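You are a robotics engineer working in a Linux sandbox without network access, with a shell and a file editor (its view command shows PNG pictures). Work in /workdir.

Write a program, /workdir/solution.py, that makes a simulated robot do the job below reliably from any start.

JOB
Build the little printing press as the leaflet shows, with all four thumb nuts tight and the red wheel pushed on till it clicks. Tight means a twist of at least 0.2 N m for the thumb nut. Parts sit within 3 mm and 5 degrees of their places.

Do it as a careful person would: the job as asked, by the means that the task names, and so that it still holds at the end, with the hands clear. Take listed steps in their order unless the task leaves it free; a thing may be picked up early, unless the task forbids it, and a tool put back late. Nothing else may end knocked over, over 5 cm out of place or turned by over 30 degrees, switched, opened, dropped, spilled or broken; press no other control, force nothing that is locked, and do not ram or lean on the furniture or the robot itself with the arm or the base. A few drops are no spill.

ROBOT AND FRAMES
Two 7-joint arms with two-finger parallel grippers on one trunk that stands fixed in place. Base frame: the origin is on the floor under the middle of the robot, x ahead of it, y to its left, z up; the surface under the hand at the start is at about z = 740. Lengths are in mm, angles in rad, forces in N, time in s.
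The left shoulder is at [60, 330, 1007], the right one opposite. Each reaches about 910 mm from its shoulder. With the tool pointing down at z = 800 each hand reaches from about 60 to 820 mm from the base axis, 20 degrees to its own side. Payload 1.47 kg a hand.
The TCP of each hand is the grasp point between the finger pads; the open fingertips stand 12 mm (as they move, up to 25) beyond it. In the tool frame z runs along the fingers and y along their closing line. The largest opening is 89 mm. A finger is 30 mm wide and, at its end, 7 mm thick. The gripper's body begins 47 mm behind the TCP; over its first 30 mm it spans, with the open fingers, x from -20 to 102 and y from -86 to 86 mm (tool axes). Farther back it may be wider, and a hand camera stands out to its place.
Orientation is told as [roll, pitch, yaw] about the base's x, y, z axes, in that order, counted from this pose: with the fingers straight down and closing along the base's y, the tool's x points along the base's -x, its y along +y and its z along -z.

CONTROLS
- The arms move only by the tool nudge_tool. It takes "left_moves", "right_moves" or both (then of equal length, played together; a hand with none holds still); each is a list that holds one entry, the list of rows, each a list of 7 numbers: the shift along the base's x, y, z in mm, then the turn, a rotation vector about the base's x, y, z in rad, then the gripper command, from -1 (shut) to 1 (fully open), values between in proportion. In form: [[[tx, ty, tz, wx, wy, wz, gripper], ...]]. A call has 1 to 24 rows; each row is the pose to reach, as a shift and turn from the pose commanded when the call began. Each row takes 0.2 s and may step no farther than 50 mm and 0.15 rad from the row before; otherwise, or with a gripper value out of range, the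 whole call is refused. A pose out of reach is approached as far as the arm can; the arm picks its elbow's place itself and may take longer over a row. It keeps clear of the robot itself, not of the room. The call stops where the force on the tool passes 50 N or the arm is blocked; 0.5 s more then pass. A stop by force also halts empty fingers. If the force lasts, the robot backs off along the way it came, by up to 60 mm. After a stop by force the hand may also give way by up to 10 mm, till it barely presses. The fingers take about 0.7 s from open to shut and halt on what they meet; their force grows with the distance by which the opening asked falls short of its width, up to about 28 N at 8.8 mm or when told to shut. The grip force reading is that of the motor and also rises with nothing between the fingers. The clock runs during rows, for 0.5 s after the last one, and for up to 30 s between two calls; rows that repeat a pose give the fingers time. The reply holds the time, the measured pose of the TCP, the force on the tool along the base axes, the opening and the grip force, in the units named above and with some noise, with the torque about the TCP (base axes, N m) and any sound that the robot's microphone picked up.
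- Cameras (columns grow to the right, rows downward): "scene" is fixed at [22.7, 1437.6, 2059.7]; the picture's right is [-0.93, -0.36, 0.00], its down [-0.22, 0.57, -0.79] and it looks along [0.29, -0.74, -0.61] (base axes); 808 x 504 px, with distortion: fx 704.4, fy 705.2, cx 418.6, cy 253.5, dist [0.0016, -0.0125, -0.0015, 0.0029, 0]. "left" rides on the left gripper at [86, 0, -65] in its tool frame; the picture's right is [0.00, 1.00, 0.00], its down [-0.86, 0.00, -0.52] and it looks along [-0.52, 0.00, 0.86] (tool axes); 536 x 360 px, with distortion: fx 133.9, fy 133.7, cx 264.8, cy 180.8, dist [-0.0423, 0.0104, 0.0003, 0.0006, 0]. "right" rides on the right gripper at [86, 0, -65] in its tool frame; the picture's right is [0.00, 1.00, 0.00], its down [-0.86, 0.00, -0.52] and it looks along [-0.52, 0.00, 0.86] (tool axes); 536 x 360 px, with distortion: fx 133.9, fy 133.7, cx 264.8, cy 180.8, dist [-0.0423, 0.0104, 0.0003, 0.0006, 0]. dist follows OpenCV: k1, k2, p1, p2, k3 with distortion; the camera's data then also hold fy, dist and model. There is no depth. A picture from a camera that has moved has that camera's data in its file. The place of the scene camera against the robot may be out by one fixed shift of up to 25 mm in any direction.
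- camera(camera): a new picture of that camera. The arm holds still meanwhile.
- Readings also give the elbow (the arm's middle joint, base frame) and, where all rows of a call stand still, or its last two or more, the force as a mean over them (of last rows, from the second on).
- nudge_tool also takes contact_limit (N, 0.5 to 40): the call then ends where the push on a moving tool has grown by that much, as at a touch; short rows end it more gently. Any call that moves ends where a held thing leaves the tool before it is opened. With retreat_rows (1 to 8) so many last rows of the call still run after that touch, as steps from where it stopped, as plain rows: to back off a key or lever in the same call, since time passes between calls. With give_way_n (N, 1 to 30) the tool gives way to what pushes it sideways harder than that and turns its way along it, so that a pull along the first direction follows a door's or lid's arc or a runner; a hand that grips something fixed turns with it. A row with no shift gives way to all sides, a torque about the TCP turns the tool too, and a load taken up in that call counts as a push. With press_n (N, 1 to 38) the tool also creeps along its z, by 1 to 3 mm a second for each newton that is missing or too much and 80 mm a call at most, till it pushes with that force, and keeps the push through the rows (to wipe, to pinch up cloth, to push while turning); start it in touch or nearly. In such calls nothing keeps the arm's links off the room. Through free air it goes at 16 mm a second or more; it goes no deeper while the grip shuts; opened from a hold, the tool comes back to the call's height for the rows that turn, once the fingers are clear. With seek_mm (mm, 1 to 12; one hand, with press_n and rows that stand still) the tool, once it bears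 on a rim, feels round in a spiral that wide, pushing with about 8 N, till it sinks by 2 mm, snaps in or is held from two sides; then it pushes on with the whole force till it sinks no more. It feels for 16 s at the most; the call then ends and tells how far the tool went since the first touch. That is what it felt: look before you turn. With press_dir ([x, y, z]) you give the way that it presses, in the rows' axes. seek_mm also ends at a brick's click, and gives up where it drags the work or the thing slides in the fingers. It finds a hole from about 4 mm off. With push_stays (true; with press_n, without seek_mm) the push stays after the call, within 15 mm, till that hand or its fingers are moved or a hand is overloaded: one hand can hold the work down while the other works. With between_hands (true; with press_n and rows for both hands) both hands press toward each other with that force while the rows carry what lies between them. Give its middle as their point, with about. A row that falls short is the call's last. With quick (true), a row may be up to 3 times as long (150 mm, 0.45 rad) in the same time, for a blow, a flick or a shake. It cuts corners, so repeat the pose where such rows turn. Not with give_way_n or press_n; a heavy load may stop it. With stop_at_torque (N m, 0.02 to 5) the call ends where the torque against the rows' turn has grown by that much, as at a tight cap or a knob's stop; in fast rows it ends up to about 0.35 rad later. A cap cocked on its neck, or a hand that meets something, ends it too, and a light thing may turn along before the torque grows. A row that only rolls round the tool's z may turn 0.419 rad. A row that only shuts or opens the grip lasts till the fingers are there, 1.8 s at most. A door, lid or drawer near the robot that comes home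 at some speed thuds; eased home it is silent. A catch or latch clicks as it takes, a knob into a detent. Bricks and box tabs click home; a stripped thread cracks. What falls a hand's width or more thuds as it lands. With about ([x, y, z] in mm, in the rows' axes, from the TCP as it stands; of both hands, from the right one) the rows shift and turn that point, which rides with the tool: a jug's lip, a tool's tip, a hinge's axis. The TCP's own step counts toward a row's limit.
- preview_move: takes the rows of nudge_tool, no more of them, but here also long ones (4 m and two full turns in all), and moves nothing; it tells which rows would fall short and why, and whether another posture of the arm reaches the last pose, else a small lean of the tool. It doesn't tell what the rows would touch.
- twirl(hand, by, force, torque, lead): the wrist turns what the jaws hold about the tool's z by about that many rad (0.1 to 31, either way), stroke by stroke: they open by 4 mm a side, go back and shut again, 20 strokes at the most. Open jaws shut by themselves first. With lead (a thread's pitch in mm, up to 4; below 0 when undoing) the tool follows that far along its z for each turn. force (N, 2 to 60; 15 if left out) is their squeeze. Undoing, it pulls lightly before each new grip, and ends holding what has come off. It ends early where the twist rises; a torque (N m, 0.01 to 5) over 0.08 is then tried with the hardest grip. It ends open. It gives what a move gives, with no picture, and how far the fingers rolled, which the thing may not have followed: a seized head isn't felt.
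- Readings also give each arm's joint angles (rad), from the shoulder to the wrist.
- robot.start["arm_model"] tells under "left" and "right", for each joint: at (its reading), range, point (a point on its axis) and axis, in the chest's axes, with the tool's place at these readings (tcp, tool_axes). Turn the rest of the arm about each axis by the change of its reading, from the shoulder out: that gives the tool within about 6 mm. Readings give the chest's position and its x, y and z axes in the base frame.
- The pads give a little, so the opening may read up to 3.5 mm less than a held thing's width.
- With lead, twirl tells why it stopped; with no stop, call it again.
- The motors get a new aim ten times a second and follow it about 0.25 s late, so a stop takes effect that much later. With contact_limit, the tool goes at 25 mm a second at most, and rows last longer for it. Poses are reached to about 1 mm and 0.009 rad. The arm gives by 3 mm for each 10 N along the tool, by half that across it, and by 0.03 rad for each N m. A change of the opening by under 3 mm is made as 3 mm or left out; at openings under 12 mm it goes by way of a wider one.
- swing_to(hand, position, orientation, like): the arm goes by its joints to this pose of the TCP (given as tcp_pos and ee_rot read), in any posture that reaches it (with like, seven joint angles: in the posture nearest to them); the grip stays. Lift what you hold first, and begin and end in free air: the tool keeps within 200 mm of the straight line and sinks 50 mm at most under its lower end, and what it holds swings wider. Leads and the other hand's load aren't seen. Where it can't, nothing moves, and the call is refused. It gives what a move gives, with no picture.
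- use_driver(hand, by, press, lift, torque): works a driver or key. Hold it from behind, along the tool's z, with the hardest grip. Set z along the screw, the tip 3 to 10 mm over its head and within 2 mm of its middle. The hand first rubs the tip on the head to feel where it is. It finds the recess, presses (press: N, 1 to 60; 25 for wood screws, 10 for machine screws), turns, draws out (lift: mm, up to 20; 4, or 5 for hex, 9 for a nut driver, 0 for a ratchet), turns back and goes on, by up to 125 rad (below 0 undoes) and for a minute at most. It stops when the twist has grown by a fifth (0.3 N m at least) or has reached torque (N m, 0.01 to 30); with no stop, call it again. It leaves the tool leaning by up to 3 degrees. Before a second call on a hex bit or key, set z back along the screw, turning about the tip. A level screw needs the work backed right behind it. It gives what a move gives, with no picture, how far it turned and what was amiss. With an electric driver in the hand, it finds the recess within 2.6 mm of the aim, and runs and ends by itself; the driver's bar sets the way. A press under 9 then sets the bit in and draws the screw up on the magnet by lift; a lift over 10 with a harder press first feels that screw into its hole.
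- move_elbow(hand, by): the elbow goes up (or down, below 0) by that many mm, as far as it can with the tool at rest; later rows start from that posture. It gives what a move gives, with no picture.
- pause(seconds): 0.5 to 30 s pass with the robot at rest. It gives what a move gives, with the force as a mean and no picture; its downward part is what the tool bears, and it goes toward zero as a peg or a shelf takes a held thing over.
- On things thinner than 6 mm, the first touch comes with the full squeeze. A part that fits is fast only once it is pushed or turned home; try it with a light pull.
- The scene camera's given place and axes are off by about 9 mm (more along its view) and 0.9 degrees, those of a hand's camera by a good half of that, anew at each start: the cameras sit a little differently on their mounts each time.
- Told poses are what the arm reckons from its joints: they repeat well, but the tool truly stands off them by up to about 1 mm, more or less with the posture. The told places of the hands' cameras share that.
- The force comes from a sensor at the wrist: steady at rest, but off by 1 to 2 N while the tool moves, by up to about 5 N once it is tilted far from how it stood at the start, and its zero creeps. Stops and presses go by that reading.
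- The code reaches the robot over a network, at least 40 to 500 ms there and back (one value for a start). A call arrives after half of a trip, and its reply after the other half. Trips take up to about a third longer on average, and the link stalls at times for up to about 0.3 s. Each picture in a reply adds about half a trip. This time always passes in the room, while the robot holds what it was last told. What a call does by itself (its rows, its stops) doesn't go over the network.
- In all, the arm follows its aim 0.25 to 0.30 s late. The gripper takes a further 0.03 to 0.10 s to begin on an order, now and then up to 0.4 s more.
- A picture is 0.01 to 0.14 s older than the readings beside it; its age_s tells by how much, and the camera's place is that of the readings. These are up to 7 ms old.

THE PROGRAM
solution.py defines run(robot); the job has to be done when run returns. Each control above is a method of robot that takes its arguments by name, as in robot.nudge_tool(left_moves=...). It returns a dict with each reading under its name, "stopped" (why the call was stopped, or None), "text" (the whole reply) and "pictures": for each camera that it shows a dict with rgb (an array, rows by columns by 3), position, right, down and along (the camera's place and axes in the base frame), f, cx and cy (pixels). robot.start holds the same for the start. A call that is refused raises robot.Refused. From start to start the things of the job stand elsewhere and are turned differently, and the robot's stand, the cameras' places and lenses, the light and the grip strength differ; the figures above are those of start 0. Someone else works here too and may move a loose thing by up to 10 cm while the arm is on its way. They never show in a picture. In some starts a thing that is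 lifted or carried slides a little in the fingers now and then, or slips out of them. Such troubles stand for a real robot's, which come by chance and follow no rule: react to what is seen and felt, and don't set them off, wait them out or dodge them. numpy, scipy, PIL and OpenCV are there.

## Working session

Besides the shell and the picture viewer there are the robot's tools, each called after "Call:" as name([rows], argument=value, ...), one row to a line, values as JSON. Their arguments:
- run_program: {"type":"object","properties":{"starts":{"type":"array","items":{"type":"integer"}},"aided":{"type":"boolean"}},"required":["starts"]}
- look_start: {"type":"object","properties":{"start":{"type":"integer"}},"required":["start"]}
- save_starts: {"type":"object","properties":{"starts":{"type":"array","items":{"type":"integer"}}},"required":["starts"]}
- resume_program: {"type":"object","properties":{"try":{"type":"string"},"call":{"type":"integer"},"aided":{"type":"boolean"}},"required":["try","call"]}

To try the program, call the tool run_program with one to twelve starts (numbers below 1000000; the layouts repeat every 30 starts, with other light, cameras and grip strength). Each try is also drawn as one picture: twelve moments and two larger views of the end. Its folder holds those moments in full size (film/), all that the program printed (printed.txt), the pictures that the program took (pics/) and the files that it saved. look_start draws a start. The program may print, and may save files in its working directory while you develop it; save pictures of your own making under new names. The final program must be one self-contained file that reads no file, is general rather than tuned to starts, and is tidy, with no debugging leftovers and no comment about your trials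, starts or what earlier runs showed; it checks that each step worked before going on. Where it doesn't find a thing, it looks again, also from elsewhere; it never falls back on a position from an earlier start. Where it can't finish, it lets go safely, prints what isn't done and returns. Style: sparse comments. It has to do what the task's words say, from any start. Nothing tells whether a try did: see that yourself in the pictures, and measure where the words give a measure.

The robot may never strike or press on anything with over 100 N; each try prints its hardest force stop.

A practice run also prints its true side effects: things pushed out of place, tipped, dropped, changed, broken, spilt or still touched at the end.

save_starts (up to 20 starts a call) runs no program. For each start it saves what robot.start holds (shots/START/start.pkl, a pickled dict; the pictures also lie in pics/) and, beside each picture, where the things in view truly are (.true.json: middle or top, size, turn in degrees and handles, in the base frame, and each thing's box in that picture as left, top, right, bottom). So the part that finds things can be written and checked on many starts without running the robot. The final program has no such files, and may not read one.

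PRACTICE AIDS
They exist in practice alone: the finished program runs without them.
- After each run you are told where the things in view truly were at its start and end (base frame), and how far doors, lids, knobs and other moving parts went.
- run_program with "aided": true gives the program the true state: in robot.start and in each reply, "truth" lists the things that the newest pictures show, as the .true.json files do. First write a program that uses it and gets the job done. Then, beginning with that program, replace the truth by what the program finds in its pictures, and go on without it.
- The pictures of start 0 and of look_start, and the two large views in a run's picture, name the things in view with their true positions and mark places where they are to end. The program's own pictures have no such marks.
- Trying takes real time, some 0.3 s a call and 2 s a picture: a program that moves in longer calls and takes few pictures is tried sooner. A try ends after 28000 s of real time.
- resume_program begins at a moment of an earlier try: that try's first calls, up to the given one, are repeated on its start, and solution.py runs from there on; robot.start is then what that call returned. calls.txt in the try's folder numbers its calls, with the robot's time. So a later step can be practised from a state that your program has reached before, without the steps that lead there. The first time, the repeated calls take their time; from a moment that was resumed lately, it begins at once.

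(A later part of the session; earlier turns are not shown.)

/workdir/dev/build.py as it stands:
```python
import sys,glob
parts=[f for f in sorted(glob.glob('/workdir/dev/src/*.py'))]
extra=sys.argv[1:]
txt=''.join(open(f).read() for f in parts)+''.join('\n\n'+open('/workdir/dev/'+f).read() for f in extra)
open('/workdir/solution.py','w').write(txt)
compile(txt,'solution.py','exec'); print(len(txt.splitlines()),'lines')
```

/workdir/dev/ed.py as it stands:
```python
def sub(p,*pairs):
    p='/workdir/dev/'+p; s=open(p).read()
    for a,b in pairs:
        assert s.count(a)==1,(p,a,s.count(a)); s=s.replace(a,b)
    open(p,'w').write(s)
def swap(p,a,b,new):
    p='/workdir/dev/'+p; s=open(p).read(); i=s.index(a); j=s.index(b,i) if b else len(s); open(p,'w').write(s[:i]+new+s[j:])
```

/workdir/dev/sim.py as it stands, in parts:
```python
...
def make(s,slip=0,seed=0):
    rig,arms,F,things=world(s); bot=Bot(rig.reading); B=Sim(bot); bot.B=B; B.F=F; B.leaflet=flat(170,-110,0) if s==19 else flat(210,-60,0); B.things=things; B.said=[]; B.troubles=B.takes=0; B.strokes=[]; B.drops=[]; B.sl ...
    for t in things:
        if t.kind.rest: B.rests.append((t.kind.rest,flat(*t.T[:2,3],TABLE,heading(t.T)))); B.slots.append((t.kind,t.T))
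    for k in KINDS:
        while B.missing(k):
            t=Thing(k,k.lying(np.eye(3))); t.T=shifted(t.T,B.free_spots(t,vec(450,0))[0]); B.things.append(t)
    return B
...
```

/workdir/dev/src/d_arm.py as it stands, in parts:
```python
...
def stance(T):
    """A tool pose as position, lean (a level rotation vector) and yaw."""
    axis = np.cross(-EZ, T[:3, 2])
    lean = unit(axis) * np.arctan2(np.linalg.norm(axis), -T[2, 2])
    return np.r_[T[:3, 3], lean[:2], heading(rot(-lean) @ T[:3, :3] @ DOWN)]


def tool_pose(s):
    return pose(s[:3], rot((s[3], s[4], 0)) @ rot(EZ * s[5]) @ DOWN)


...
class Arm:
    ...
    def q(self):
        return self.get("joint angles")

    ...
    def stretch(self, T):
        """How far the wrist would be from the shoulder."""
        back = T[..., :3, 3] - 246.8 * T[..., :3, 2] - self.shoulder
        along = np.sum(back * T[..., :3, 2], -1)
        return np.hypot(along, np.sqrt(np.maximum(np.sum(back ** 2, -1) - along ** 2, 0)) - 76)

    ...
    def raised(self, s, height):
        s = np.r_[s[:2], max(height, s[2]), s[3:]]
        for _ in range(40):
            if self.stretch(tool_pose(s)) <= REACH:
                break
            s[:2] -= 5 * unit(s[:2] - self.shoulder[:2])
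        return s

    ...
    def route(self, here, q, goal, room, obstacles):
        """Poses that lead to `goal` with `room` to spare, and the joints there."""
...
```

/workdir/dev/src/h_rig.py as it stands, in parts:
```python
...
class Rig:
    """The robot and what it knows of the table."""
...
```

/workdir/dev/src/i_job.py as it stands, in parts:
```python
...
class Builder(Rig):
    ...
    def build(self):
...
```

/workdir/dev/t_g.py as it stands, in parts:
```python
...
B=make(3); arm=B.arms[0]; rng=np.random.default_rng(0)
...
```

```bash
cd /workdir/dev; cat src/h_rig.py; cat sim.py
```

```text
# ---------------------------------------------------------------- moving and looking about the table

class Rig:
    """The robot and what it knows of the table."""

    def __init__(self, robot):
        self.robot, self.reading = robot, dict(robot.start)
        self.arms = [Arm(self, hand) for hand in HANDS]
        self.F, self.things, self.rests, self.busy = None, [], [], None
        self.lost, self.letdowns, self.slots, self.clicked, self.leaflet = [], [], [], False, flat(200, -60, 0)

    def call(self, name, **arguments):
        try:
            reply = getattr(self.robot, name)(**arguments)
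        except self.robot.Refused as refusal:
            raise Trouble(f"the robot refused: {refusal}")
        self.reading.update(reply)
        snap, click, pop = (str(reply.get("heard")).rfind(sound) for sound in ("snap", "click", "pop"))
        if max(snap, click, pop) >= 0:
            self.clicked = max(snap, click) > pop
        return reply

    def look(self, arm):
        return View(self.call("camera", camera=arm.hand)["pictures"][arm.hand], arm)

    def loose(self, kind):
        return [t for t in self.things if t.kind is kind and t.seat is None]

    def solids(self, *but):
        fixed = [(FRAME, self.F), (LEAFLET, self.F @ self.leaflet), (STORES, self.F)]
        return fixed + [(t.solid, t.T) for t in self.things if t not in but]

    def obstacles(self, *but):
        return self.solids(*but) + self.rests if self.F is not None else []

    def parking(self, arm):
        return tool_pose(vec(360, 470 * arm.side, 1030, 0, 0, 1.57 * arm.side))

    def park(self):
        if self.busy:
            self.travel(self.busy, self.parking(self.busy), hold=0)
        self.busy = None

    def travel(self, arm, goal, gap=None, hold=2):
        """Goes through free air to `goal`: straight where the arm stays well placed, else by its joints, high up."""
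        if self.busy is not arm:
            self.park()
        self.busy, load = arm, arm.load
        hand, obstacles = gripper(round(arm.gap if gap is None else gap))[0], self.obstacles(load)
        if gap is not None and abs(gap - arm.asked) > 2:
            if clearance([(hand, arm.T)], obstacles, 6) < 6:
                self.travel(arm, tool_pose(arm.raised(stance(arm.T), 970)), hold=0)
            arm.jaws(gap)

        def room(T):
            return clearance([(hand, T)] + ([(load.solid, T @ load.hold)] if load else []), obstacles, 14)

        route = arm.route(arm.T, arm.q, goal, room, obstacles)
        upright = arm.upright(goal)
        if route is None or upright is not None and np.abs(route[1] - upright)[:6].max() > (1.0 if load else 0.6):
            here, there = (tool_pose(arm.raised(stance(T), 1030)) for T in (arm.T, goal))
            start = arm.upright(there)
            if start is not None and arm.route(there, start, goal, room, obstacles):
                up = arm.route(arm.T, arm.q, here, room, obstacles) \
                    or arm.route(arm.T, arm.q, tool_pose(arm.raised(stance(here) * (1, 1, 1, 0, 0, 1), 0)), room, obstacles)
                if not (arm.drive(up[0], room) if up else arm.creep(*map(tool_pose, arm.climb(stance(arm.T), 1030)), limit=10) < 20):
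                    arm.shunned.append(goal)
                    raise Trouble("the arm was stopped on its way up")
                if not arm.swing(there) and arm.swing(self.parking(arm)):
                    arm.swing(there)
                route = arm.route(arm.T, arm.q, goal, room, obstacles)
        if route is None or not arm.drive(route[0] + [goal] * max(hold, not route[0]), room):
            arm.shunned.append(goal)
            raise Trouble("the arm was stopped on its way" if route else "there is no free way")

    def tour(self, arm, stances):
        """Pictures from those of these stances that the arm gets to."""
        for s in stances:
            try:
                self.travel(arm, tool_pose(arm.raised(vec(*s), 0)), None if arm.load else OPEN)
            except Trouble:
                continue
            yield self.look(arm)

    def round_trip(self, arm, shift=0):
        (x, y), s = self.F[:2, 3] + shift, arm.side
        return list(self.tour(arm, [
            (520, y + 330 * s, 990, 0, 0, 0.7 * s), (x - 20, y + 10 * s, 935, 0, 0, (0.45 if y * s < 230 else 0.9) * s),
            (x - 10, y, 935, 0, 0, 1.57 * s), (x + 20, y, 935, 0, -0.4, 3.14 * s),
            (x + 30, y + 280 * s, 960, 0, -0.5, 3.14 * s), (450, y + 230 * s, 960, 0, -0.5, 3.14 * s)]))

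    def survey(self):
        """Finds the frame, sets the hand cameras right by it, and finds the parts."""
        views = [View(self.reading["pictures"][arm.hand], arm) for arm in self.arms]
        for arm in self.arms:
            arm.swing(self.parking(arm))
        self.F = find_frame(views)
        for arm, y in itertools.product(self.arms, (0, 250)):
            if self.F is None:
                self.F = find_frame(list(self.tour(arm, [(480, y * arm.side, 1100, 0, 0, a * arm.side) for a in (0.7, 1.57)])))
        if self.F is None:
            raise Trouble("the frame was not found")
        views, fits = [], []
        for arm in self.arms:
            own = self.round_trip(arm)
            if len(own) < 3:
                raise Trouble("the frame can't be looked at")
            F, _ = calibrate(own, self.F, (14, 10, 8, 6, 4, 3))
            F, support = calibrate(own, F, (2, 1.5, 1.5))
            views += own
            fits.append((support - 0.002 * np.linalg.norm(F[:3, 3] - arm.shoulder), F))
        self.F = max(fits, key=lambda fit: fit[0])[1]
        self.leaflet = find_leaflet(self.F, views)
        for kind in BOLD_FIRST:
            for find in discover(kind, len(kind.seats), views, self.solids(), self.area(self.F[:2, 3], 690), False):
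                self.things.append(Thing(kind, find.T))
                if kind.rest:
                    self.rests.append((kind.rest, flat(*find.T[:2, 3], TABLE, heading(find.T))))
                    self.slots.append((kind, find.T))

    def area(self, place, half):
        x, y = place
        return table_grid(3.0, TABLE, (max(x - half, 255), min(x + half, self.F[0, 3] + 290)), (y - half, y + half))

    def missing(self, kind):
        return len(kind.seats) - sum(t.kind is kind for t in self.things)

    def forget(self, thing, in_vain=False):
        self.things.remove(thing)
        self.lost.append(thing.middle[:2])
        if in_vain:
            self.letdowns.append(thing)

    def candidates(self, kind, wanted, views, grid):
        """The likeliest parts of this kind, leaving out places where it has often been sought in vain."""
        vain = [t.middle for t in self.letdowns if t.kind is kind]
        finds = [Thing(kind, find.T) for find in discover(kind, wanted + len(vain) // 3, views, self.solids(), grid, True)]
        return [t for t in finds if sum(np.linalg.norm(t.middle - place) < 40 for place in vain) < 3][:wanted]

    def vantages(self, arm, place):
        (x, y), s, z = place, arm.side, 1000 if arm.load else 920
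        return [arm.raised(vec(*v), 0) for v in (
            (x, y, z, 0, 0, 1.57 * s), (x - 70, y + 60 * s, z, 0, 0, 0.7 * s), (x - 20, y - 70 * s, z, 0, -0.2, 2.6 * s),
            (x + 20, y, z + 40, 0, -0.4, 3.14 * s), (x - 60, y, z + 60, 0, 0, 0.3 * s), (x - 20, y, z, 0, -0.4, -1.57 * s))]

    def view_of(self, thing, arm, tool, gap=None):
        """A picture of a loose part from this tool pose or, if it is hidden from there, from a better one."""
        others = self.solids(thing, arm.load)
        share = showing(thing, tool, others)
        if share < 0.5:
            shares = [(min(showing(thing, tool_pose(s), others), 0.8), s) for s in self.vantages(arm, thing.middle[:2])]
            for view in self.tour(arm, [s for better, s in sorted(shares, key=lambda pair: -pair[0]) if better > share + 0.15]):
                return view
        self.travel(arm, tool, gap)
        return self.look(arm)

    def search_near(self, place):
        """Looks from three sides at a place where something is amiss, and finds anew the parts that have moved."""
        arm = min(self.arms, key=lambda a: abs(place[1] - a.shoulder[1]) - 150 * (a is self.busy))
        views = list(itertools.islice(self.tour(arm, self.vantages(arm, place)), 3))
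        if len(views) < 2:
            return
        for thing in [t for t in self.things if t.seat is None and np.linalg.norm(t.middle[:2] - place) < 200]:
            find = Find(thing.kind, thing.T, views, self.solids(thing), 0.3)
            if find.pixels > 150 and find.mark < 0.1:
                self.things.remove(thing)
        for kind in filter(self.missing, BOLD_FIRST):
            for thing in self.candidates(kind, self.missing(kind), views, self.area(place, 300)):
                self.things.append(thing)
                if np.linalg.norm(thing.middle[:2] - place) > 150:
                    self.forget(thing)

    def follow_up(self):
        """Looks at the places where parts were lost or glimpsed."""
        for _ in range(6):
            if self.lost and any(map(self.missing, KINDS)):
                self.search_near(self.lost.pop(0))
        self.lost.clear()

    def search(self, kinds):
        """Looks all over the table for the missing parts of these kinds; False if some stay missing."""
        for shift in (vec(0, 0), vec(60, -110), vec(-80, 110), vec(-150, -200)):
            if any(map(self.missing, kinds)):
                views = [view for arm in sorted(self.arms, key=lambda a: a is not self.busy) for view in self.round_trip(arm, shift)]
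                for kind in filter(self.missing, kinds):
                    things = self.candidates(kind, self.missing(kind) + 1, views, self.area(self.F[:2, 3], 750))
                    self.lost += [thing.middle[:2] for thing in things]
                self.follow_up()
                if shift[0] > 0:
                    self.letdowns.clear()
        return not any(map(self.missing, kinds))
"""Kinematic stand-in for the robot: checks planning and routing only."""
from truthworld import *
class Bot:
    class Refused(Exception): pass
    def __init__(s,reading): s.start=reading; s.n=0
    def state(s,arm,T,q,gap=None):
        h=arm.hand; r={'stopped':None,'text':'',f'{h}_tcp_pos':T[:3,3],f'{h}_ee_rot':Rotation.from_matrix(T[:3,:3]@DOWN).as_euler('xyz'),f'{h}_joint angles':q}
        if gap is not None: r[f'{h}_finger_gap']=gap
        return r
    def nudge_tool(s,left_moves=None,right_moves=None,**mode):
        s.n+=1; B=s.B; arm=B.arms[left_moves is None]; rows=np.array((left_moves or right_moves)[0]); T0=arm.T; q=arm.q; last=T0; text=''
        assert 1<=len(rows)<=24
        for r in rows:
            T=pose(T0[:3,3]+r[:3],rot(r[3:6])@T0[:3,:3]); d=apart(T,last)
            if d[0]>50 or d[1]>0.15: B.say('ROW TOO LONG',d)
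            q2,f=arm.solve(q,T)
            if f is None or np.any(q2<arm.limits[:,0]) or np.any(q2>arm.limits[:,1]): B.say('UNREACHABLE',stance(T),B.step); text='out of reach'; break
            q=q2; last=T
            if mode.get('contact_limit',15)==15 and 'stop_at_torque' not in mode and d[0]>0.1 and B.F is not None:
                ob=[o for o in B.obstacles(arm.load,B.near)]
                c=clearance([(gripper(round(arm.gap))[0],T)],ob,2)
                if c<0.3 and 'push' not in B.step: B.say('HAND HITS',round(c,1),stance(T),B.step)
        gap=(rows[-1,6]+1)/2*OPEN
        if arm.load: gap=arm.gap
        elif gap<0.5 and B.pinch: gap=B.pinch
        return {**s.state(arm,last,q,gap),'text':text}
    def swing_to(s,hand,position,like,orientation):
        s.n+=1; arm=s.B.arms[HANDS.index(hand)]; s.B.swings+=1
        return s.state(arm,pose(position,Rotation.from_euler('xyz',orientation).as_matrix()@DOWN),np.array(like))
class Sim(Builder):
    near=pinch=None; step=''; swings=0; slip=0
    def say(s,*a):
        m=' '.join(map(str,a))
        if sum(x[:12]==m[:12] for x in s.said)<3: s.said.append(m)
    def look(s,arm): return None
    def survey(s):
        for arm in s.arms: arm.swing(s.parking(arm))
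        for arm in s.arms:
            if len(s.round_trip(arm))<4: s.say('few views',arm.hand)
    def search(s,kinds): s.follow_up(); return True
    def forget(s,t,v=False): pass
    def drag(s,t):
        s.step='drag '+t.kind.name; s.near=t; r=super().drag(t); s.drops.append(f'DRAG{int(r)}'); return r
    def finish(s): pass
    def sight_loose(s,*a): pass
    def sight_load(s,arm,view): arm.load.T=arm.T@arm.load.hold; return 1
    def sight_frame(s,view): return s.F
    def confirm(s,t): pass
    def gauge(s,*a): return np.zeros(3),1,3
    def centre_bed(s): pass
    def feel_in(s,arm,tool,start,end): arm.creep(shifted(tool,arm.load.kind.way*max(end,0))); return tool
    def take(s,plan,lift=28):
        s.step='take '+plan.thing.kind.name; s.pinch=plan.width; s.near=plan.thing; s.takes+=1
        try: super().take(plan,lift)
        finally: s.pinch=None
        t=plan.thing
        if lift and s.rng.random()<s.slip:
            kind=t.kind; k=s.rng.integers(len(kind.lies)); m=t.middle*(1,1,0); plan.arm.load=None
            for _ in range(300):
                T=flat(*(m+np.r_[s.rng.normal(size=2)*(60 if kind.rest else 35),0]),s.rng.uniform(0,6.28))@kind.lying(kind.lies[k])
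                if clearance([(t.solid,shifted(T,4*EZ))],s.obstacles(t),3)>2 and T[0,3]>280: break
            t.T=T; s.drops.append(f'{kind.name[:3]}{k}@{(t.middle-s.F[:3,3])[:2].round()}'); raise Trouble('slip')
    def set_in(s,plan,seat): s.step='set_in '+plan.thing.kind.name; super().set_in(plan,seat)
    def set_down(s,arm,T,drop=0):
        s.step='set_down '+arm.load.kind.name; t=arm.load; super().set_down(arm,T,drop)
        t.T=shifted(t.kind.lying(t.T[:3,:3],t.kind.shelf*(T[2,3]-t.kind.lying(T[:3,:3])[2,3]>t.kind.shelf-2)),t.middle*(1,1,0))
    def push_home(s,t):
        s.step='push '+t.kind.name; s.near=t
        try: super().push_home(t)
        except Trouble as e:
            if 'does not go home' not in str(e): raise
            s.busy.shunned.pop()
    def tighten(s,nut):
        s.step='tighten'; s.near=nut; arm,stroke=s.plan_stroke(nut); s.travel(arm,shifted(stroke[0],28*EZ),33); arm.creep(stroke[0]); arm.send(stroke[1:],stop_at_torque=1); arm.line(shifted(arm.T,30*EZ)); s.strokes.append(len(stroke))
    def persist(s,step,*a):
        def f(*a):
            try: return step(*a)
            except Trouble as e:
                if str(e)!='slip': s.say('!!',e,'|',s.step); s.troubles+=1
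                if s.halt and str(e)!='slip': raise Halt
                raise
        return super().persist(f,*a)
class Halt(Exception): pass
def make(s,slip=0,seed=0):
    rig,arms,F,things=world(s); bot=Bot(rig.reading); B=Sim(bot); bot.B=B; B.F=F; B.leaflet=flat(170,-110,0) if s==19 else flat(210,-60,0); B.things=things; B.said=[]; B.troubles=B.takes=0; B.strokes=[]; B.drops=[]; B.slip=slip; B.rng=np.random.default_rng([s,seed]); B.halt=False
    for t in things:
        if t.kind.rest: B.rests.append((t.kind.rest,flat(*t.T[:2,3],TABLE,heading(t.T)))); B.slots.append((t.kind,t.T))
    for k in KINDS:
        while B.missing(k):
            t=Thing(k,k.lying(np.eye(3))); t.T=shifted(t.T,B.free_spots(t,vec(450,0))[0]); B.things.append(t)
    return B
if __name__=='__main__':
    for s in eval(sys.argv[1]):
        B=make(s%30,float(sys.argv[2]) if sys.argv[2:] else 0,s); t0=time.time(); end='ok'
        try: B.build(); B.step='park'; B.persist(B.park)
        except Stuck as e: end=f'STUCK {e} {B.open[:1] and B.open[0][0].name}'
        print(s,end,f'cpu {time.time()-t0:.0f} takes {B.takes} swings {B.swings} troubles {B.troubles} stroke {min(B.strokes,default=0)}',*(B.drops if end!='ok' else [d for d in B.drops if 'DRAG' in d]),flush=True)
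        for m in B.said[:6]: print('     ',m[:130])
```

```bash
cd /workdir; cut -c1-200 runs/030_start71/printed.txt | tail -30; sed -n 222,300p dev/src/i_job.py; cat dev/xlog.py
```

```text
        thing.T, thing.seat = rested(thing.kind, thing.kind.toppled(T)), None
        self.let_go(arm)
        if drop or T[2, 2] < 0.97:
            self.forget(thing)

    def put_back(self, arm):
        """Lays the held part where it was taken from, else on a free spot, else on whatever is under it."""
        thing = arm.load
        hand, obstacles = gripper(round(thing.width + 8))[0], self.obstacles(thing)
        lying = thing.kind.lying(thing.kind.toppled(arm.T @ thing.hold)[:3, :3])
        spots = self.free_spots(thing, arm.T[:2, 3])[:24:6]
        for T in [thing.origin] + [shifted(lying, spot + h * EZ) for h in (0, 8, 16) for spot in spots]:
            tool = T @ inv(thing.hold)
            above = shifted(tool, 24 * EZ)
            if clearance([(hand, tool)], obstacles, 1) > 0 and (T is thing.origin or arm.reaches([above, tool], obstacles)) \
                    and all(apart(above, failed)[0] > 5 for failed in arm.shunned):
                return self.set_down(arm, T)
        arm.creep(shifted(arm.T, (TABLE - arm.T[2, 3]) * EZ))
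        thing.T = arm.T @ thing.hold
        self.forget(thing)
        self.let_go(arm)

    def plan_push(self, thing, point, gap):
        """An arm and a tool pose with the fingertips' foremost edge at this point of a seated part."""
        way, hand, options = thing.kind.way, gripper(round(gap))[0], []
        swings = (0,) if gap else (0, 0.35, -0.35)
        for arm, lean, swing, sign in itertools.product(self.arms, np.radians(range(-65, 66, 5)), swings, (0, np.pi)):
            R = rot(EZ * swing) @ rot(EY * lean) @ DOWN @ rot(EZ * sign)
            tool = pose(point - R @ vec(-15 * np.sign(way @ R[:, 0]), 0, fingertip(gap)), R)
            if lean and R[:, 2] @ way < -0.7 and arm.stretch(tool) < REACH - 4:
                inward = R[:2, 0] @ unit(arm.shoulder[:2] - point[:2])
                cost = abs(lean) + abs(swing) + 0.3 * (arm is not self.busy) + 3 * max(inward - 0.7, 0)
                options.append((cost + arm.aversion(tool[None])[0], arm, tool))
        for _, arm, tool in sorted(options, key=lambda option: option[0]):
            if clearance([(hand, tool)], self.obstacles(thing), 3) > 1 \
                    and clearance([(hand, shifted(tool, (4 + thing.kind.short) * way))], self.obstacles(), 3) > 1.5 \
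                    and arm.reaches([shifted(tool, 25 * way), shifted(tool, -5 * way)], self.obstacles()):
                return arm, tool
        raise Stuck(f"the {thing.kind.name} can't be pushed home")

    def push_home(self, thing):
        """Pushes a white bearing down with the shut fingers, or the wheel's rim with the open ones till it clicks."""
        kind, way = thing.kind, thing.kind.way
        home, gap = self.seat_pose(kind, thing.seat), OPEN if kind is WHEEL else 0
        arm, tool = self.plan_push(thing, apply(home, kind.knob), gap)
        self.travel(arm, shifted(tool, 25 * way), gap)
        idle = arm.force
        arm.creep(shifted(tool, -2 * way), limit=5)
        for _ in range(32):
            left, push = (arm.T - tool)[:3, 3] @ way, (arm.force - idle) @ way
            firm = push > 44 or self.clicked if kind is WHEEL else push > (8 if left < 1.5 else 20)
            if firm or left < -7 or not arm.send([shifted(arm.aim, -way)] * 3, sprung=True):
                break
        arm.line(shifted(tool, 3 * way), pace=0.02, hold=0, sprung=True)
        arm.line(shifted(tool, 25 * way), pace=0.3)
        if not (self.clicked if kind is WHEEL else abs(left) < 2.5):
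            arm.shunned.append(tool)
            raise Trouble(f"the {kind.name} does not go home")
        thing.T = home

    def recover(self):
        """Frees the hands after a step has gone wrong, and looks for what was lost."""
        for arm in self.arms:
            thing = arm.load
            if thing and arm.gap < 4:
                thing.T, arm.load = arm.T @ thing.hold, None
                self.forget(thing)
            elif thing:
                thing.width = arm.gap
                self.put_back(arm)
            elif arm.asked == 0 and arm.gap > 4:
                arm.jaws(arm.gap + 8)
        self.follow_up()

    def shift(self, things, targets=None):
        """Moves one of these parts to a better place; False if none can be taken."""
        for thing in things:
            sources = [s for s in self.sources([thing]) if best_plan([(s, s)])]
            plan = sources and self.plan_shift(sources, targets)
import pickle, time, traceback
np.set_printoptions(suppress=True,linewidth=200,precision=2)
NAMES={'bronze bearing':'bronze bearing','drive roller':'drive roller','orange guide roller':'guide roller','brown press bed':'bed','dark top roller':'top roller','white bearing':'white bearing','black bridge':'bridge','thumb nut':'thumb nut','red hand wheel':'wheel'}
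LOGF=open('log.txt','a'); X=dict(calls=0,rig=None,depth=0,tag='')
def log(*a):
    r=X['rig']; print(f"{X['calls']:4d} {r.reading['time_s'] if r else 0:6.0f} "+'  '*X['depth']+' '.join(str(x) for x in a),file=LOGF,flush=True)
def dd(A,B): return np.r_[A[:3,3]-B[:3,3],np.degrees(rotvec(A[:3,:3]@B[:3,:3].T))].round(1)
def true_err(thing,T=None):
    c=[t for t in X['rig'].reading.get('truth',[]) if NAMES.get(t['name'])==thing.kind.name]
    if not c: return ''
    T=thing.T if T is None else T
    P=apply(T,thing.solid.corners); m=(P.min(0)+P.max(0))/2 if thing.kind is not DRIVE else apply(T,thing.solid.middle)
    t=min(c,key=lambda t:np.linalg.norm(t['centre']-m)); return f"truth-est {(t['centre']-m).round(1)}"
def show(a):
    if isinstance(a,Thing): return f"{a.kind.name}@{a.middle.round()}"
    if isinstance(a,Kind): return a.name
    if isinstance(a,Arm): return a.hand
    if isinstance(a,np.ndarray) and a.shape==(2,): return str(a.round())
    if isinstance(a,Plan):
        lean=lambda T:np.degrees(stance(T)[3:]).round()
        return f"<{a.arm.hand} {show(a.thing)} w{a.width} gap{a.gap:.0f} d{a.drop:.0f} {lean(a.thing.T@a.turn@a.hold)}->{lean(a.goal@a.hold)}>"
    if isinstance(a,(int,float,str)): return str(round(a,2) if isinstance(a,float) else a)
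    return ''
def wrapm(cls,name,after=None,quiet=False):
    f=getattr(cls,name)
    def g(self,*a,**k):
        if name=='search' and not any(map(self.missing,a[0])): return True
        if not quiet: log(name,*filter(None,map(show,a))); X['depth']+=1
        old=X['tag']; X['tag']=name if not quiet else old
        try:
            r=f(self,*a,**k)
            if after: after(self,r,*a)
            return r
        except (Trouble,Stuck) as e:
            if not getattr(e,'told',0): log('!!',type(e).__name__,e); e.told=1
            raise
        finally:
            X['tag']=old
            if not quiet: X['depth']-=1
    setattr(cls,name,g)
_call=Rig.call
def call(self,name,**k):
    X['rig']=self; X['calls']+=1
    r=_call(self,name,**k)
    st=r.get('stopped')
    if st and not('contact_limit' in k or 'stop_at_torque' in k) or 'out of reach' in r['text'] or r.get('heard'):
        log('..',name,'stop=',st,'heard=',r.get('heard'),'REACH' if 'out of reach' in r['text'] else '',[(a.hand,a.T[:3,3].round(),a.force.round()) for a in self.arms if a is self.busy])
    if name=='swing_to': log('swing',k['hand'])
    return r
Rig.call=call
_look=Rig.look
def look(self,arm):
    v=_look(self,arm); d=dict(self.reading); d.update(mount=arm.mount,leaflet=self.leaflet,F=self.F,things=[(t.kind.name,t.T,t.seat) for t in self.things],load=(arm.load.kind.name,arm.load.hold,arm.load.width) if arm.load else None)
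    d['index']=self.loose(arm.load.kind).index(arm.load) if arm.load and arm.load.seat is None else 0
    d['pictures']={arm.hand:d['pictures'][arm.hand]}
    pickle.dump(d,open(f"shot_{X['calls']:04d}_{arm.hand}_{X['tag']}.pkl",'wb')); return v
Rig.look=look
def save_state(self):
    pickle.dump(dict(reading={k:v for k,v in self.reading.items() if k!='pictures'},F=self.F,leaflet=self.leaflet,mounts=[a.mount for a in self.arms],asked=[a.asked for a in self.arms],busy=self.busy and self.busy.hand,things=[(t.kind.name,t.T,t.seat) for t in self.things],rests=[([k.name for k in KINDS if k.rest is S][0],T) for S,T in self.rests],slots=[(k.name,T) for k,T in self.slots],open=[(k.name,s) for k,s in self.open],model=self.robot.start['arm_model'] if 'arm_model' in self.robot.start else None),open(f"state_{X['calls']:04d}.pkl",'wb'))
_persist=Builder.persist
def persist(self,step,*a):
    if self.F is not None and not any(arm.load for arm in self.arms): save_state(self)
    return _persist(self,step,*a)
Builder.persist=persist
wrapm(Rig,'survey',lambda s,r:log('F',s.F[:3,3],round(np.degrees(heading(s.F)),2),s.leaflet[:2,3],len(s.things),'things',[k.name for k in KINDS if len(s.loose(k))<len(k.seats)]))
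wrapm(Rig,'search',lambda s,r,*a:log('searched',r)); wrapm(Rig,'forget')
def lie(t): return round(float(np.degrees(np.arccos(np.clip(t.T[2,2],-1,1)))))
wrapm(Rig,'search_near',lambda s,r,p:log('near',p.round(),[f"{show(t)} lie{lie(t)} {true_err(t)}" for t in s.things if t.seat is None and np.linalg.norm(t.middle[:2]-p)<120],'missing',[k.name for k in KINDS if s.missing(k)]))
wrapm(Builder,'slide',lambda s,r,t,*a:log('slid',dd(t.T,s.F)[:3],true_err(t))); wrapm(Builder,'rake'); wrapm(Builder,'drag'); wrapm(Builder,'plan_drag',lambda s,r,t:log('drag plan',r[0] and show(r[0]),r[1]),True); wrapm(Builder,'put_back'); wrapm(Builder,'confirm',None,True); wrapm(Builder,'make_room')
wrapm(Builder,'mount'); wrapm(Builder,'shift'); wrapm(Builder,'set_down'); wrapm(Builder,'set_in'); wrapm(Builder,'centre_bed',lambda s,r:log('bed',dd(s.seated(BED,0).T,s.seat_pose(BED,0)),true_err(s.seated(BED,0))))
wrapm(Builder,'take',lambda s,r,p,*a:log('held gap',p.arm.gap,true_err(p.thing)))
wrapm(Builder,'push_home',lambda s,r,t:log('pushed'))
wrapm(Builder,'tighten',lambda s,r,t:log('tight'))
wrapm(Builder,'plan_stroke',lambda s,r,t:log('stroke',r[0].hand,len(r[1]),np.degrees(stance(r[1][0])[3:]).round()),True)
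wrapm(Builder,'plan_push',lambda s,r,t,*p:log('push',r[0].hand,np.degrees(stance(r[1])[3:]).round()),True)
wrapm(Builder,'gauge',lambda s,r,t,*a:log('gauge',r[0].round(1),round(r[1],2),np.round(r[2],1),true_err(t)),True)
wrapm(Builder,'recover',None,True)
_sl=Builder.sight_load
def sight_load(self,arm,view):
    h=arm.load.hold; r=_sl(self,arm,view); log('load',round(r,2),dd(arm.load.hold,h),true_err(arm.load)); return r
Builder.sight_load=sight_load
wrapm(Builder,'sight_frame',lambda s,r,v:log('frame',dd(r,s.F)[:3]),True)
_sg=Builder.sight_loose
def sight_loose(self,thing,view,*a):
    T=thing.T; _sg(self,thing,view,*a); log('examine',round(max(X['find'][-2:]),2),dd(thing.T,T),true_err(thing))
Builder.sight_loose=sight_loose
_fi=Find.__init__
def fi(self,*a,**k):
    _fi(self,*a,**k); X['find']=X.get('find',[])[-3:]+[self.mark]
Find.__init__=fi
_creep=Arm.creep
def creep(self,*goals,**k):
    goal=goals[-1]; f=self.force; r=_creep(self,*goals,**k); log('creep',dd(self.T,goal)[:3],(self.force-f).round(1),'STOP' if self.rig.reading['stopped'] else ''); return r
Arm.creep=creep
_run=run
def run(robot):
    t0=time.process_time()
    try: _run(robot)
    except Exception: log(traceback.format_exc()); raise
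    log('end; cpu',round(time.process_time()-t0))
```

```bash
cd /workdir; ls runs/030_start71 | head -20; cut -c1-170 runs/030_start71/log.txt | tail -60; sed -n 300,345p dev/src/i_job.py
```

```text
calls.txt
film
film.png
log.txt
pics
printed.txt
shot_0857_left_.pkl
shot_0862_right_.pkl
shot_0864_right_search_near.pkl
shot_0866_right_search_near.pkl
shot_0868_right_search_near.pkl
shot_0870_right_search_near.pkl
shot_0872_right_search_near.pkl
shot_0874_right_search_near.pkl
shot_0878_left_take.pkl
shot_0885_left_set_in.pkl
shot_0891_left_.pkl
shot_0912_left_centre_bed.pkl
shot_0915_right_.pkl
solution.py
 857   2240 frame [ 0.2 -0.2 -0.2]
 857   2240 gauge [-3.5  0.  -0.7] 0.04 -2.2 truth-est [255.8 183.4  -6. ]
 859   2251 swing left
 862   2255 frame [-0.1 -0.1  0.2]
 862   2255 gauge [-3.   0.3 -0.2] 0.05 -2.5 truth-est [255.8 183.4  -6. ]
 862   2255 forget wheel@[ 554. -100.  804.]
 862   2255 !! Trouble the wheel is not in its seat
 862   2255 search_near [ 554. -100.]
 868   2267   forget wheel@[831.  74. 798.]
 868   2267   near [ 554. -100.] [] missing ['wheel']
 868   2267 search_near [831.  74.]
 874   2288   near [831.  74.] ['wheel@[813.  83. 797.] lie0 truth-est [-0.1  0.2  0.7]'] missing []
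 874   2288 mount wheel 0
 874   2288   take <left wheel@[813.  83. 797.] w22.6 gap47 d0 [ -9. -24. 160.]->[ -0. -25. 180.]>
 878   2324     examine 0.37 [-0.6 -0.3  0.2 -0.  -0.   0.5] truth-est [0.5 0.5 0.6]
 879   2330     creep [ 0.1 -0.3 -0.3] [-0.5 -0.2 -0.2] 
 881   2334     held gap 24.0 truth-est [ 0.5  0.5 28.6]
 881   2334   set_in <left wheel@[813.  82. 797.] w22.6 gap47 d0 [ -9. -24. 160.]->[ -0. -25. 180.]> 0
 885   2344     load 0.42 [ 0.4  0.4 -0.1 -0.1 -1.2  0.2] truth-est [0.8 0.6 0.5]
 885   2344     frame [-0.2 -0.5 -0.1]
 888   2350     creep [ 0.1 -0.1 -0. ] [-0.4 -0.1  0. ] 
 891   2355 frame [-0.3 -0.5 -0.3]
 891   2355 gauge [ 0.8 -0.  -0.9] 0.72 2.9 truth-est [2.8 0.4 0. ]
 891   2355 push_home wheel@[ 557. -100.  804.]
 891   2355   push left [  0. -45.   0.]
 892   2357   N [ 497.4 -101.1  835. ] 88.8 [ 1.  0. -0.] [-0.04  0.1  -0.01]
 893   2363   N [ 508.4 -100.3  864.8] 88.8 [ 1.  1. -0.] [-0.12  0.07 -0.07]
 894   2365   N [ 510.7 -100.2  801.6] 88.8 [ 2.  1. -0.] [-0.13  0.12 -0.07]
 895   2368   N [ 533.4 -100.2  802.7] 88.8 [ 1.  1. -0.] [-0.1   0.11 -0.06]
 895   2368   creep [-3.8  0.1  0.7] [-0.4 -0.2 -0.1] STOP
 896   2370   N [ 533.5 -100.4  802.5] 88.8 [-1.  2.  0.] [-0.13  0.09 -0.05]
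 897   2371   N [ 533.6 -100.4  802.5] 88.8 [-2.  2.  1.] [-0.13  0.07 -0.02]
 898   2373   N [ 533.6 -100.4  802.5] 88.8 [-2.  2.  1.] [-0.12  0.07 -0.02]
 899   2374   N [ 533.5 -100.7  802.4] 88.8 [-5.  3.  1.] [-0.12  0.05  0.02]
 900   2376   N [ 533.6 -100.8  802.4] 88.8 [-6.  4.  2.] [-0.14  0.04  0.04]
 901   2377   N [ 533.6 -100.9  802.4] 88.8 [-7.  4.  2.] [-0.11  0.04  0.08]
 902   2379   N [ 534.1 -101.5  802.3] 88.8 [-9.  5.  3.] [-0.15  0.04  0.12]
 903   2380   N [ 534.2 -101.8  802.2] 88.8 [-11.   5.   3.] [-0.14  0.    0.16]
 904   2382   N [ 534.2 -102.   802.2] 88.8 [-12.   5.   3.] [-0.15  0.    0.18]
 905   2383   N [ 534.3 -102.   802.2] 88.8 [-13.   5.   4.] [-0.14 -0.02  0.21]
 906   2384   N [ 534.4 -103.   801.8] 88.8 [-15.   6.   4.] [-0.13 -0.01  0.25]
 907   2386   N [ 534.4 -103.1  801.8] 88.8 [-15.   6.   4.] [-0.13 -0.02  0.25]
 908   2387   .. nudge_tool stop= None heard= snap  [('left', array([ 535., -103.,  802.]), array([-16.,   6.,   4.]))]
 908   2387   N [ 535.2 -102.9  801.7] 88.8 [-16.   6.   4.] [-0.09 -0.01  0.33]
 909   2391   N [ 532.4 -100.4  801.5] 88.8 [ 2.  1. -1.] [-0.13  0.09 -0.09]
 910   2393   N [ 509.8 -100.9  801.7] 88.8 [ 2.  1. -0.] [-0.15  0.13 -0.13]
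 910   2393   pushed
 910   2393 end
 910   2393 centre_bed
 912   2397   frame [-0.  -0.3 -0.1]
 912   2397   gauge [ 0.4 -1.  -0.4] 0.63 2.5 truth-est [ 1.  -0.6  0.1]
 912   2397   bed [  0.    0.1   0.    0.1   0.1 180. ] truth-est [1.  0.5 0.1]
 915   2406 frame [-0.4 -0.1  0.3]
 915   2406 gauge [ 7.5 -0.4 -0.6] 0.6 2.8 truth-est [6.8 0.1 0.2]
 915   2406 (array([ 7.47, -0.45, -0.61]), 0.5962480389562334, np.float64(2.810216760635691))
            plan = sources and self.plan_shift(sources, targets)
            if plan:
                self.take(plan)
                self.set_down(plan.arm, plan.goal, plan.drop)
                self.follow_up()
                return True
        return False

    def rake_strokes(self, thing, end, length):
        """Poses of a roller that stands on end beside this part, and directions that push it towards one end of the frame."""
        S, spot = GUIDE.solid, thing.middle * (1, 1, 0)
        obstacles, near = self.obstacles(thing, *self.loose(GUIDE)), (spot - self.F[:3, 3])[0]
        for x in (165, 135, near):
            d = unit(apply(self.F, (x, 170 * end, 0)) * (1, 1, 0) - spot)
            tip = spot - d * (((spot - apply(thing.T, thing.solid.corners)) @ d).max() + 12) + EZ * (TABLE + 6)
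            if clearance([(thing.solid, shifted(thing.T, (length - 10) * d + 3 * EZ))], obstacles, 2) > 1:
                for trail, aside in itertools.product((0.3, 0.6, -0.15), (0, 0.2, -0.2)):
                    up = unit(EZ - trail * d + aside * EX)
                    T = pose(tip + 70.5 * up, rot(unit(np.cross(EX, up)) * np.arccos(up[0])))
                    if clearance([(S, T), (S, shifted(T, length * d)), (S, shifted(T, 30 * EZ))], obstacles, 3) > 2.5:
                        yield T, d

    def plan_rake(self, thing, sources, ends):
        obstacles, arms = self.obstacles(*self.loose(GUIDE)), {source.arm for source in sources if best_plan([(source, source)])}
        for length, end in itertools.product((40, 26), ends):
            for T, d in self.rake_strokes(thing, end, length):
                swept = obstacles + [(S, shifted(M, -length * d)) for S, M in obstacles]
                targets = {arm: Stop(arm, sources[0].thing, T, swept, 40) for arm in arms}
                for arm, target in targets.items():
                    target.cost[arm.stretch(shifted(target.tools, length * d)) > REACH] = np.inf
                plan = best_plan([(source, targets[source.arm]) for source in sources if source.arm in arms], 60)
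                if plan:
                    return plan, length * d, (end,)
        return None, None, ends

    def rake(self, thing):
        """Pushes a part out from behind the frame, with a guide roller for a stick, till the fingers can get at it."""
        nearer = np.copysign(1, thing.middle[1] - self.F[1, 3])
        sources = self.sources(self.loose(GUIDE))
        for source in sources:
            source.cost[GUIDE.penalties[source.grasps] < ROUGH] = np.inf
        plan, stroke, ends = self.plan_rake(thing, sources, (nearer, -nearer))
        if plan is None:
            return False
        arm, stick, source = plan.arm, plan.thing, plan.source
        source.cost[source.grasps != plan.grasp] = np.inf
```

```bash
cd /workdir/dev; export OMP_NUM_THREADS=1 OPENBLAS_NUM_THREADS=1; head -3 o0.txt | cut -c1-150; wc -l o0.txt o1.txt; grep -c " ok " o0.txt o1.txt; ps aux | grep sim.py | head -3; python build.py >/dev/null; cat > t_17.py <<'E'
from sim import *
s=17; B=make(s%30,float(sys.argv[1]),s); B.halt=False
_tr=Rig.travel
def tr(self,arm,goal,*a,**k):
    T0,q0=arm.T,arm.q
    try: return _tr(self,arm,goal,*a,**k)
    except Trouble as e:
        print(self.step,e,arm.hand,'from',stance(T0).round(2),q0.round(2),'now',stance(arm.T).round(2),arm.q.round(2),'to',stance(goal).round(2), 'stretch',arm.stretch(arm.T).round()); print(arm.limits.T)
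        raise Halt
Rig.travel=tr
try: B.build()
except Halt: pass
print(B.drops)
E
for p in 0.15 0.2; do timeout 250 python t_17.py $p; done
```

```text
0 ok cpu 38 takes 23 swings 11 troubles 0 stroke 19
2 ok cpu 40 takes 24 swings 7 troubles 0 stroke 19
4 ok cpu 36 takes 25 swings 14 troubles 0 stroke 18
  37 o0.txt
  42 o1.txt
  79 total
o0.txt:28
o1.txt:28
agent     9007  0.0  0.0   4320  2672 ?        S    23:11   0:00 grep sim.py
take bridge the arm was stopped on its way up right from [440.21 -27.51 812.58   0.54  -0.27  -0.47] [0.38 0.2  0.35 2.4  1.65 0.16 2.7 ] now [440.21 -27.51 854.06   0.54  -0.27  -0.47] [0.38 0.07 0.33 2.46 1.34 0.21 3.03] to [ 360.   -470.   1030.      0.     -0.     -1.57] stretch 296.0
[[-3.05 -2.02 -3.05 -0.05 -3.05 -1.66 -3.05]
 [ 3.05  2.06  3.05  3.16  3.05  3.11  3.05]]
['bed0@[  58. -271.]', 'bri2@[-124. -227.]']
take bridge the arm was stopped on its way up right from [440.21 -27.51 812.58   0.54  -0.27  -0.47] [0.38 0.2  0.35 2.4  1.65 0.16 2.7 ] now [440.21 -27.51 854.06   0.54  -0.27  -0.47] [0.38 0.07 0.33 2.46 1.34 0.21 3.03] to [ 360.   -470.   1030.      0.     -0.     -1.57] stretch 296.0
[[-3.05 -2.02 -3.05 -0.05 -3.05 -1.66 -3.05]
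 [ 3.05  2.06  3.05  3.16  3.05  3.11  3.05]]
['bed0@[  58. -271.]', 'bri2@[-124. -227.]']
```

```bash
cd /workdir/dev; export OMP_NUM_THREADS=1 OPENBLAS_NUM_THREADS=1; python - <<'E'
from ed import *
sub('src/h_rig.py',('''                up = arm.route(arm.T, arm.q, here, room, obstacles) \\
                    or arm.route(arm.T, arm.q, tool_pose(arm.raised(stance(here) * (1, 1, 1, 0, 0, 1), 0)), room, obstacles)
''','''                straight = [np.r_[here[:3, 3], 0, 0, stance(here)[5] + turn] for turn in (0, 0.8, -0.8, 1.6, -1.6)]
                tops = [here] + [tool_pose(arm.raised(s, 0)) for s in straight]
                up = next(filter(None, (arm.route(arm.T, arm.q, top, room, obstacles) for top in tops)), None)
'''))
E
python build.py >/dev/null; timeout 280 python sim.py "[17]" 0.15
```

```text
17 ok cpu 56 takes 25 swings 16 troubles 0 stroke 17
```

```bash
cd /workdir/dev; export OMP_NUM_THREADS=1 OPENBLAS_NUM_THREADS=1; python build.py xlog.py; cat build.py; head -12 truthworld.py; (nohup nice python sim.py "range(30)" > o0.txt 2>&1 &) ; sleep 20; tail -3 /workdir/solution.py
```

```text
2103 lines
import sys,glob
parts=[f for f in sorted(glob.glob('/workdir/dev/src/*.py'))]
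extra=sys.argv[1:]
txt=''.join(open(f).read() for f in parts)+''.join('\n\n'+open('/workdir/dev/'+f).read() for f in extra)
open('/workdir/solution.py','w').write(txt)
compile(txt,'solution.py','exec'); print(len(txt.splitlines()),'lines')
from dv import *
FC=pickle.load(open('/workdir/dev/frames_coarse.pkl','rb'))
HIDDEN={0:('thumb nut',[747,-139,747.5],8),1:('thumb nut',[773,-213,747.5],0),18:('thumb nut',[769,67,747.5],0),28:('bronze bearing',[752,-268,750],125),4:('white bearing',[808,-47,753],-114),5:('thumb nut',[802,-207,747.5],0),7:('bronze bearing',[792,-178,750],50),9:('white bearing',[791,-86,753],97)}
def truth_things(s):
    seen={}
    for c in ('scene','left','right'):
        d=json.load(open(f'/workdir/shots/{s}/pics/000_{c}.true.json'))
        for t in (d if isinstance(d,list) else d['things']): seen[(t['name'],tuple(t['centre']))]=t
    if s in HIDDEN: n,c,y=HIDDEN[s]; seen[0]=dict(name=n,centre=c,yaw=y)
    return list(seen.values())
def world(s):
    rig=FakeRig(); rig.reading=pickle.load(open(f'/workdir/shots/{s}/start.pkl','rb'))
    try: _run(robot)
    except Exception: log(traceback.format_exc()); raise
    log('end; cpu',round(time.process_time()-t0))
```

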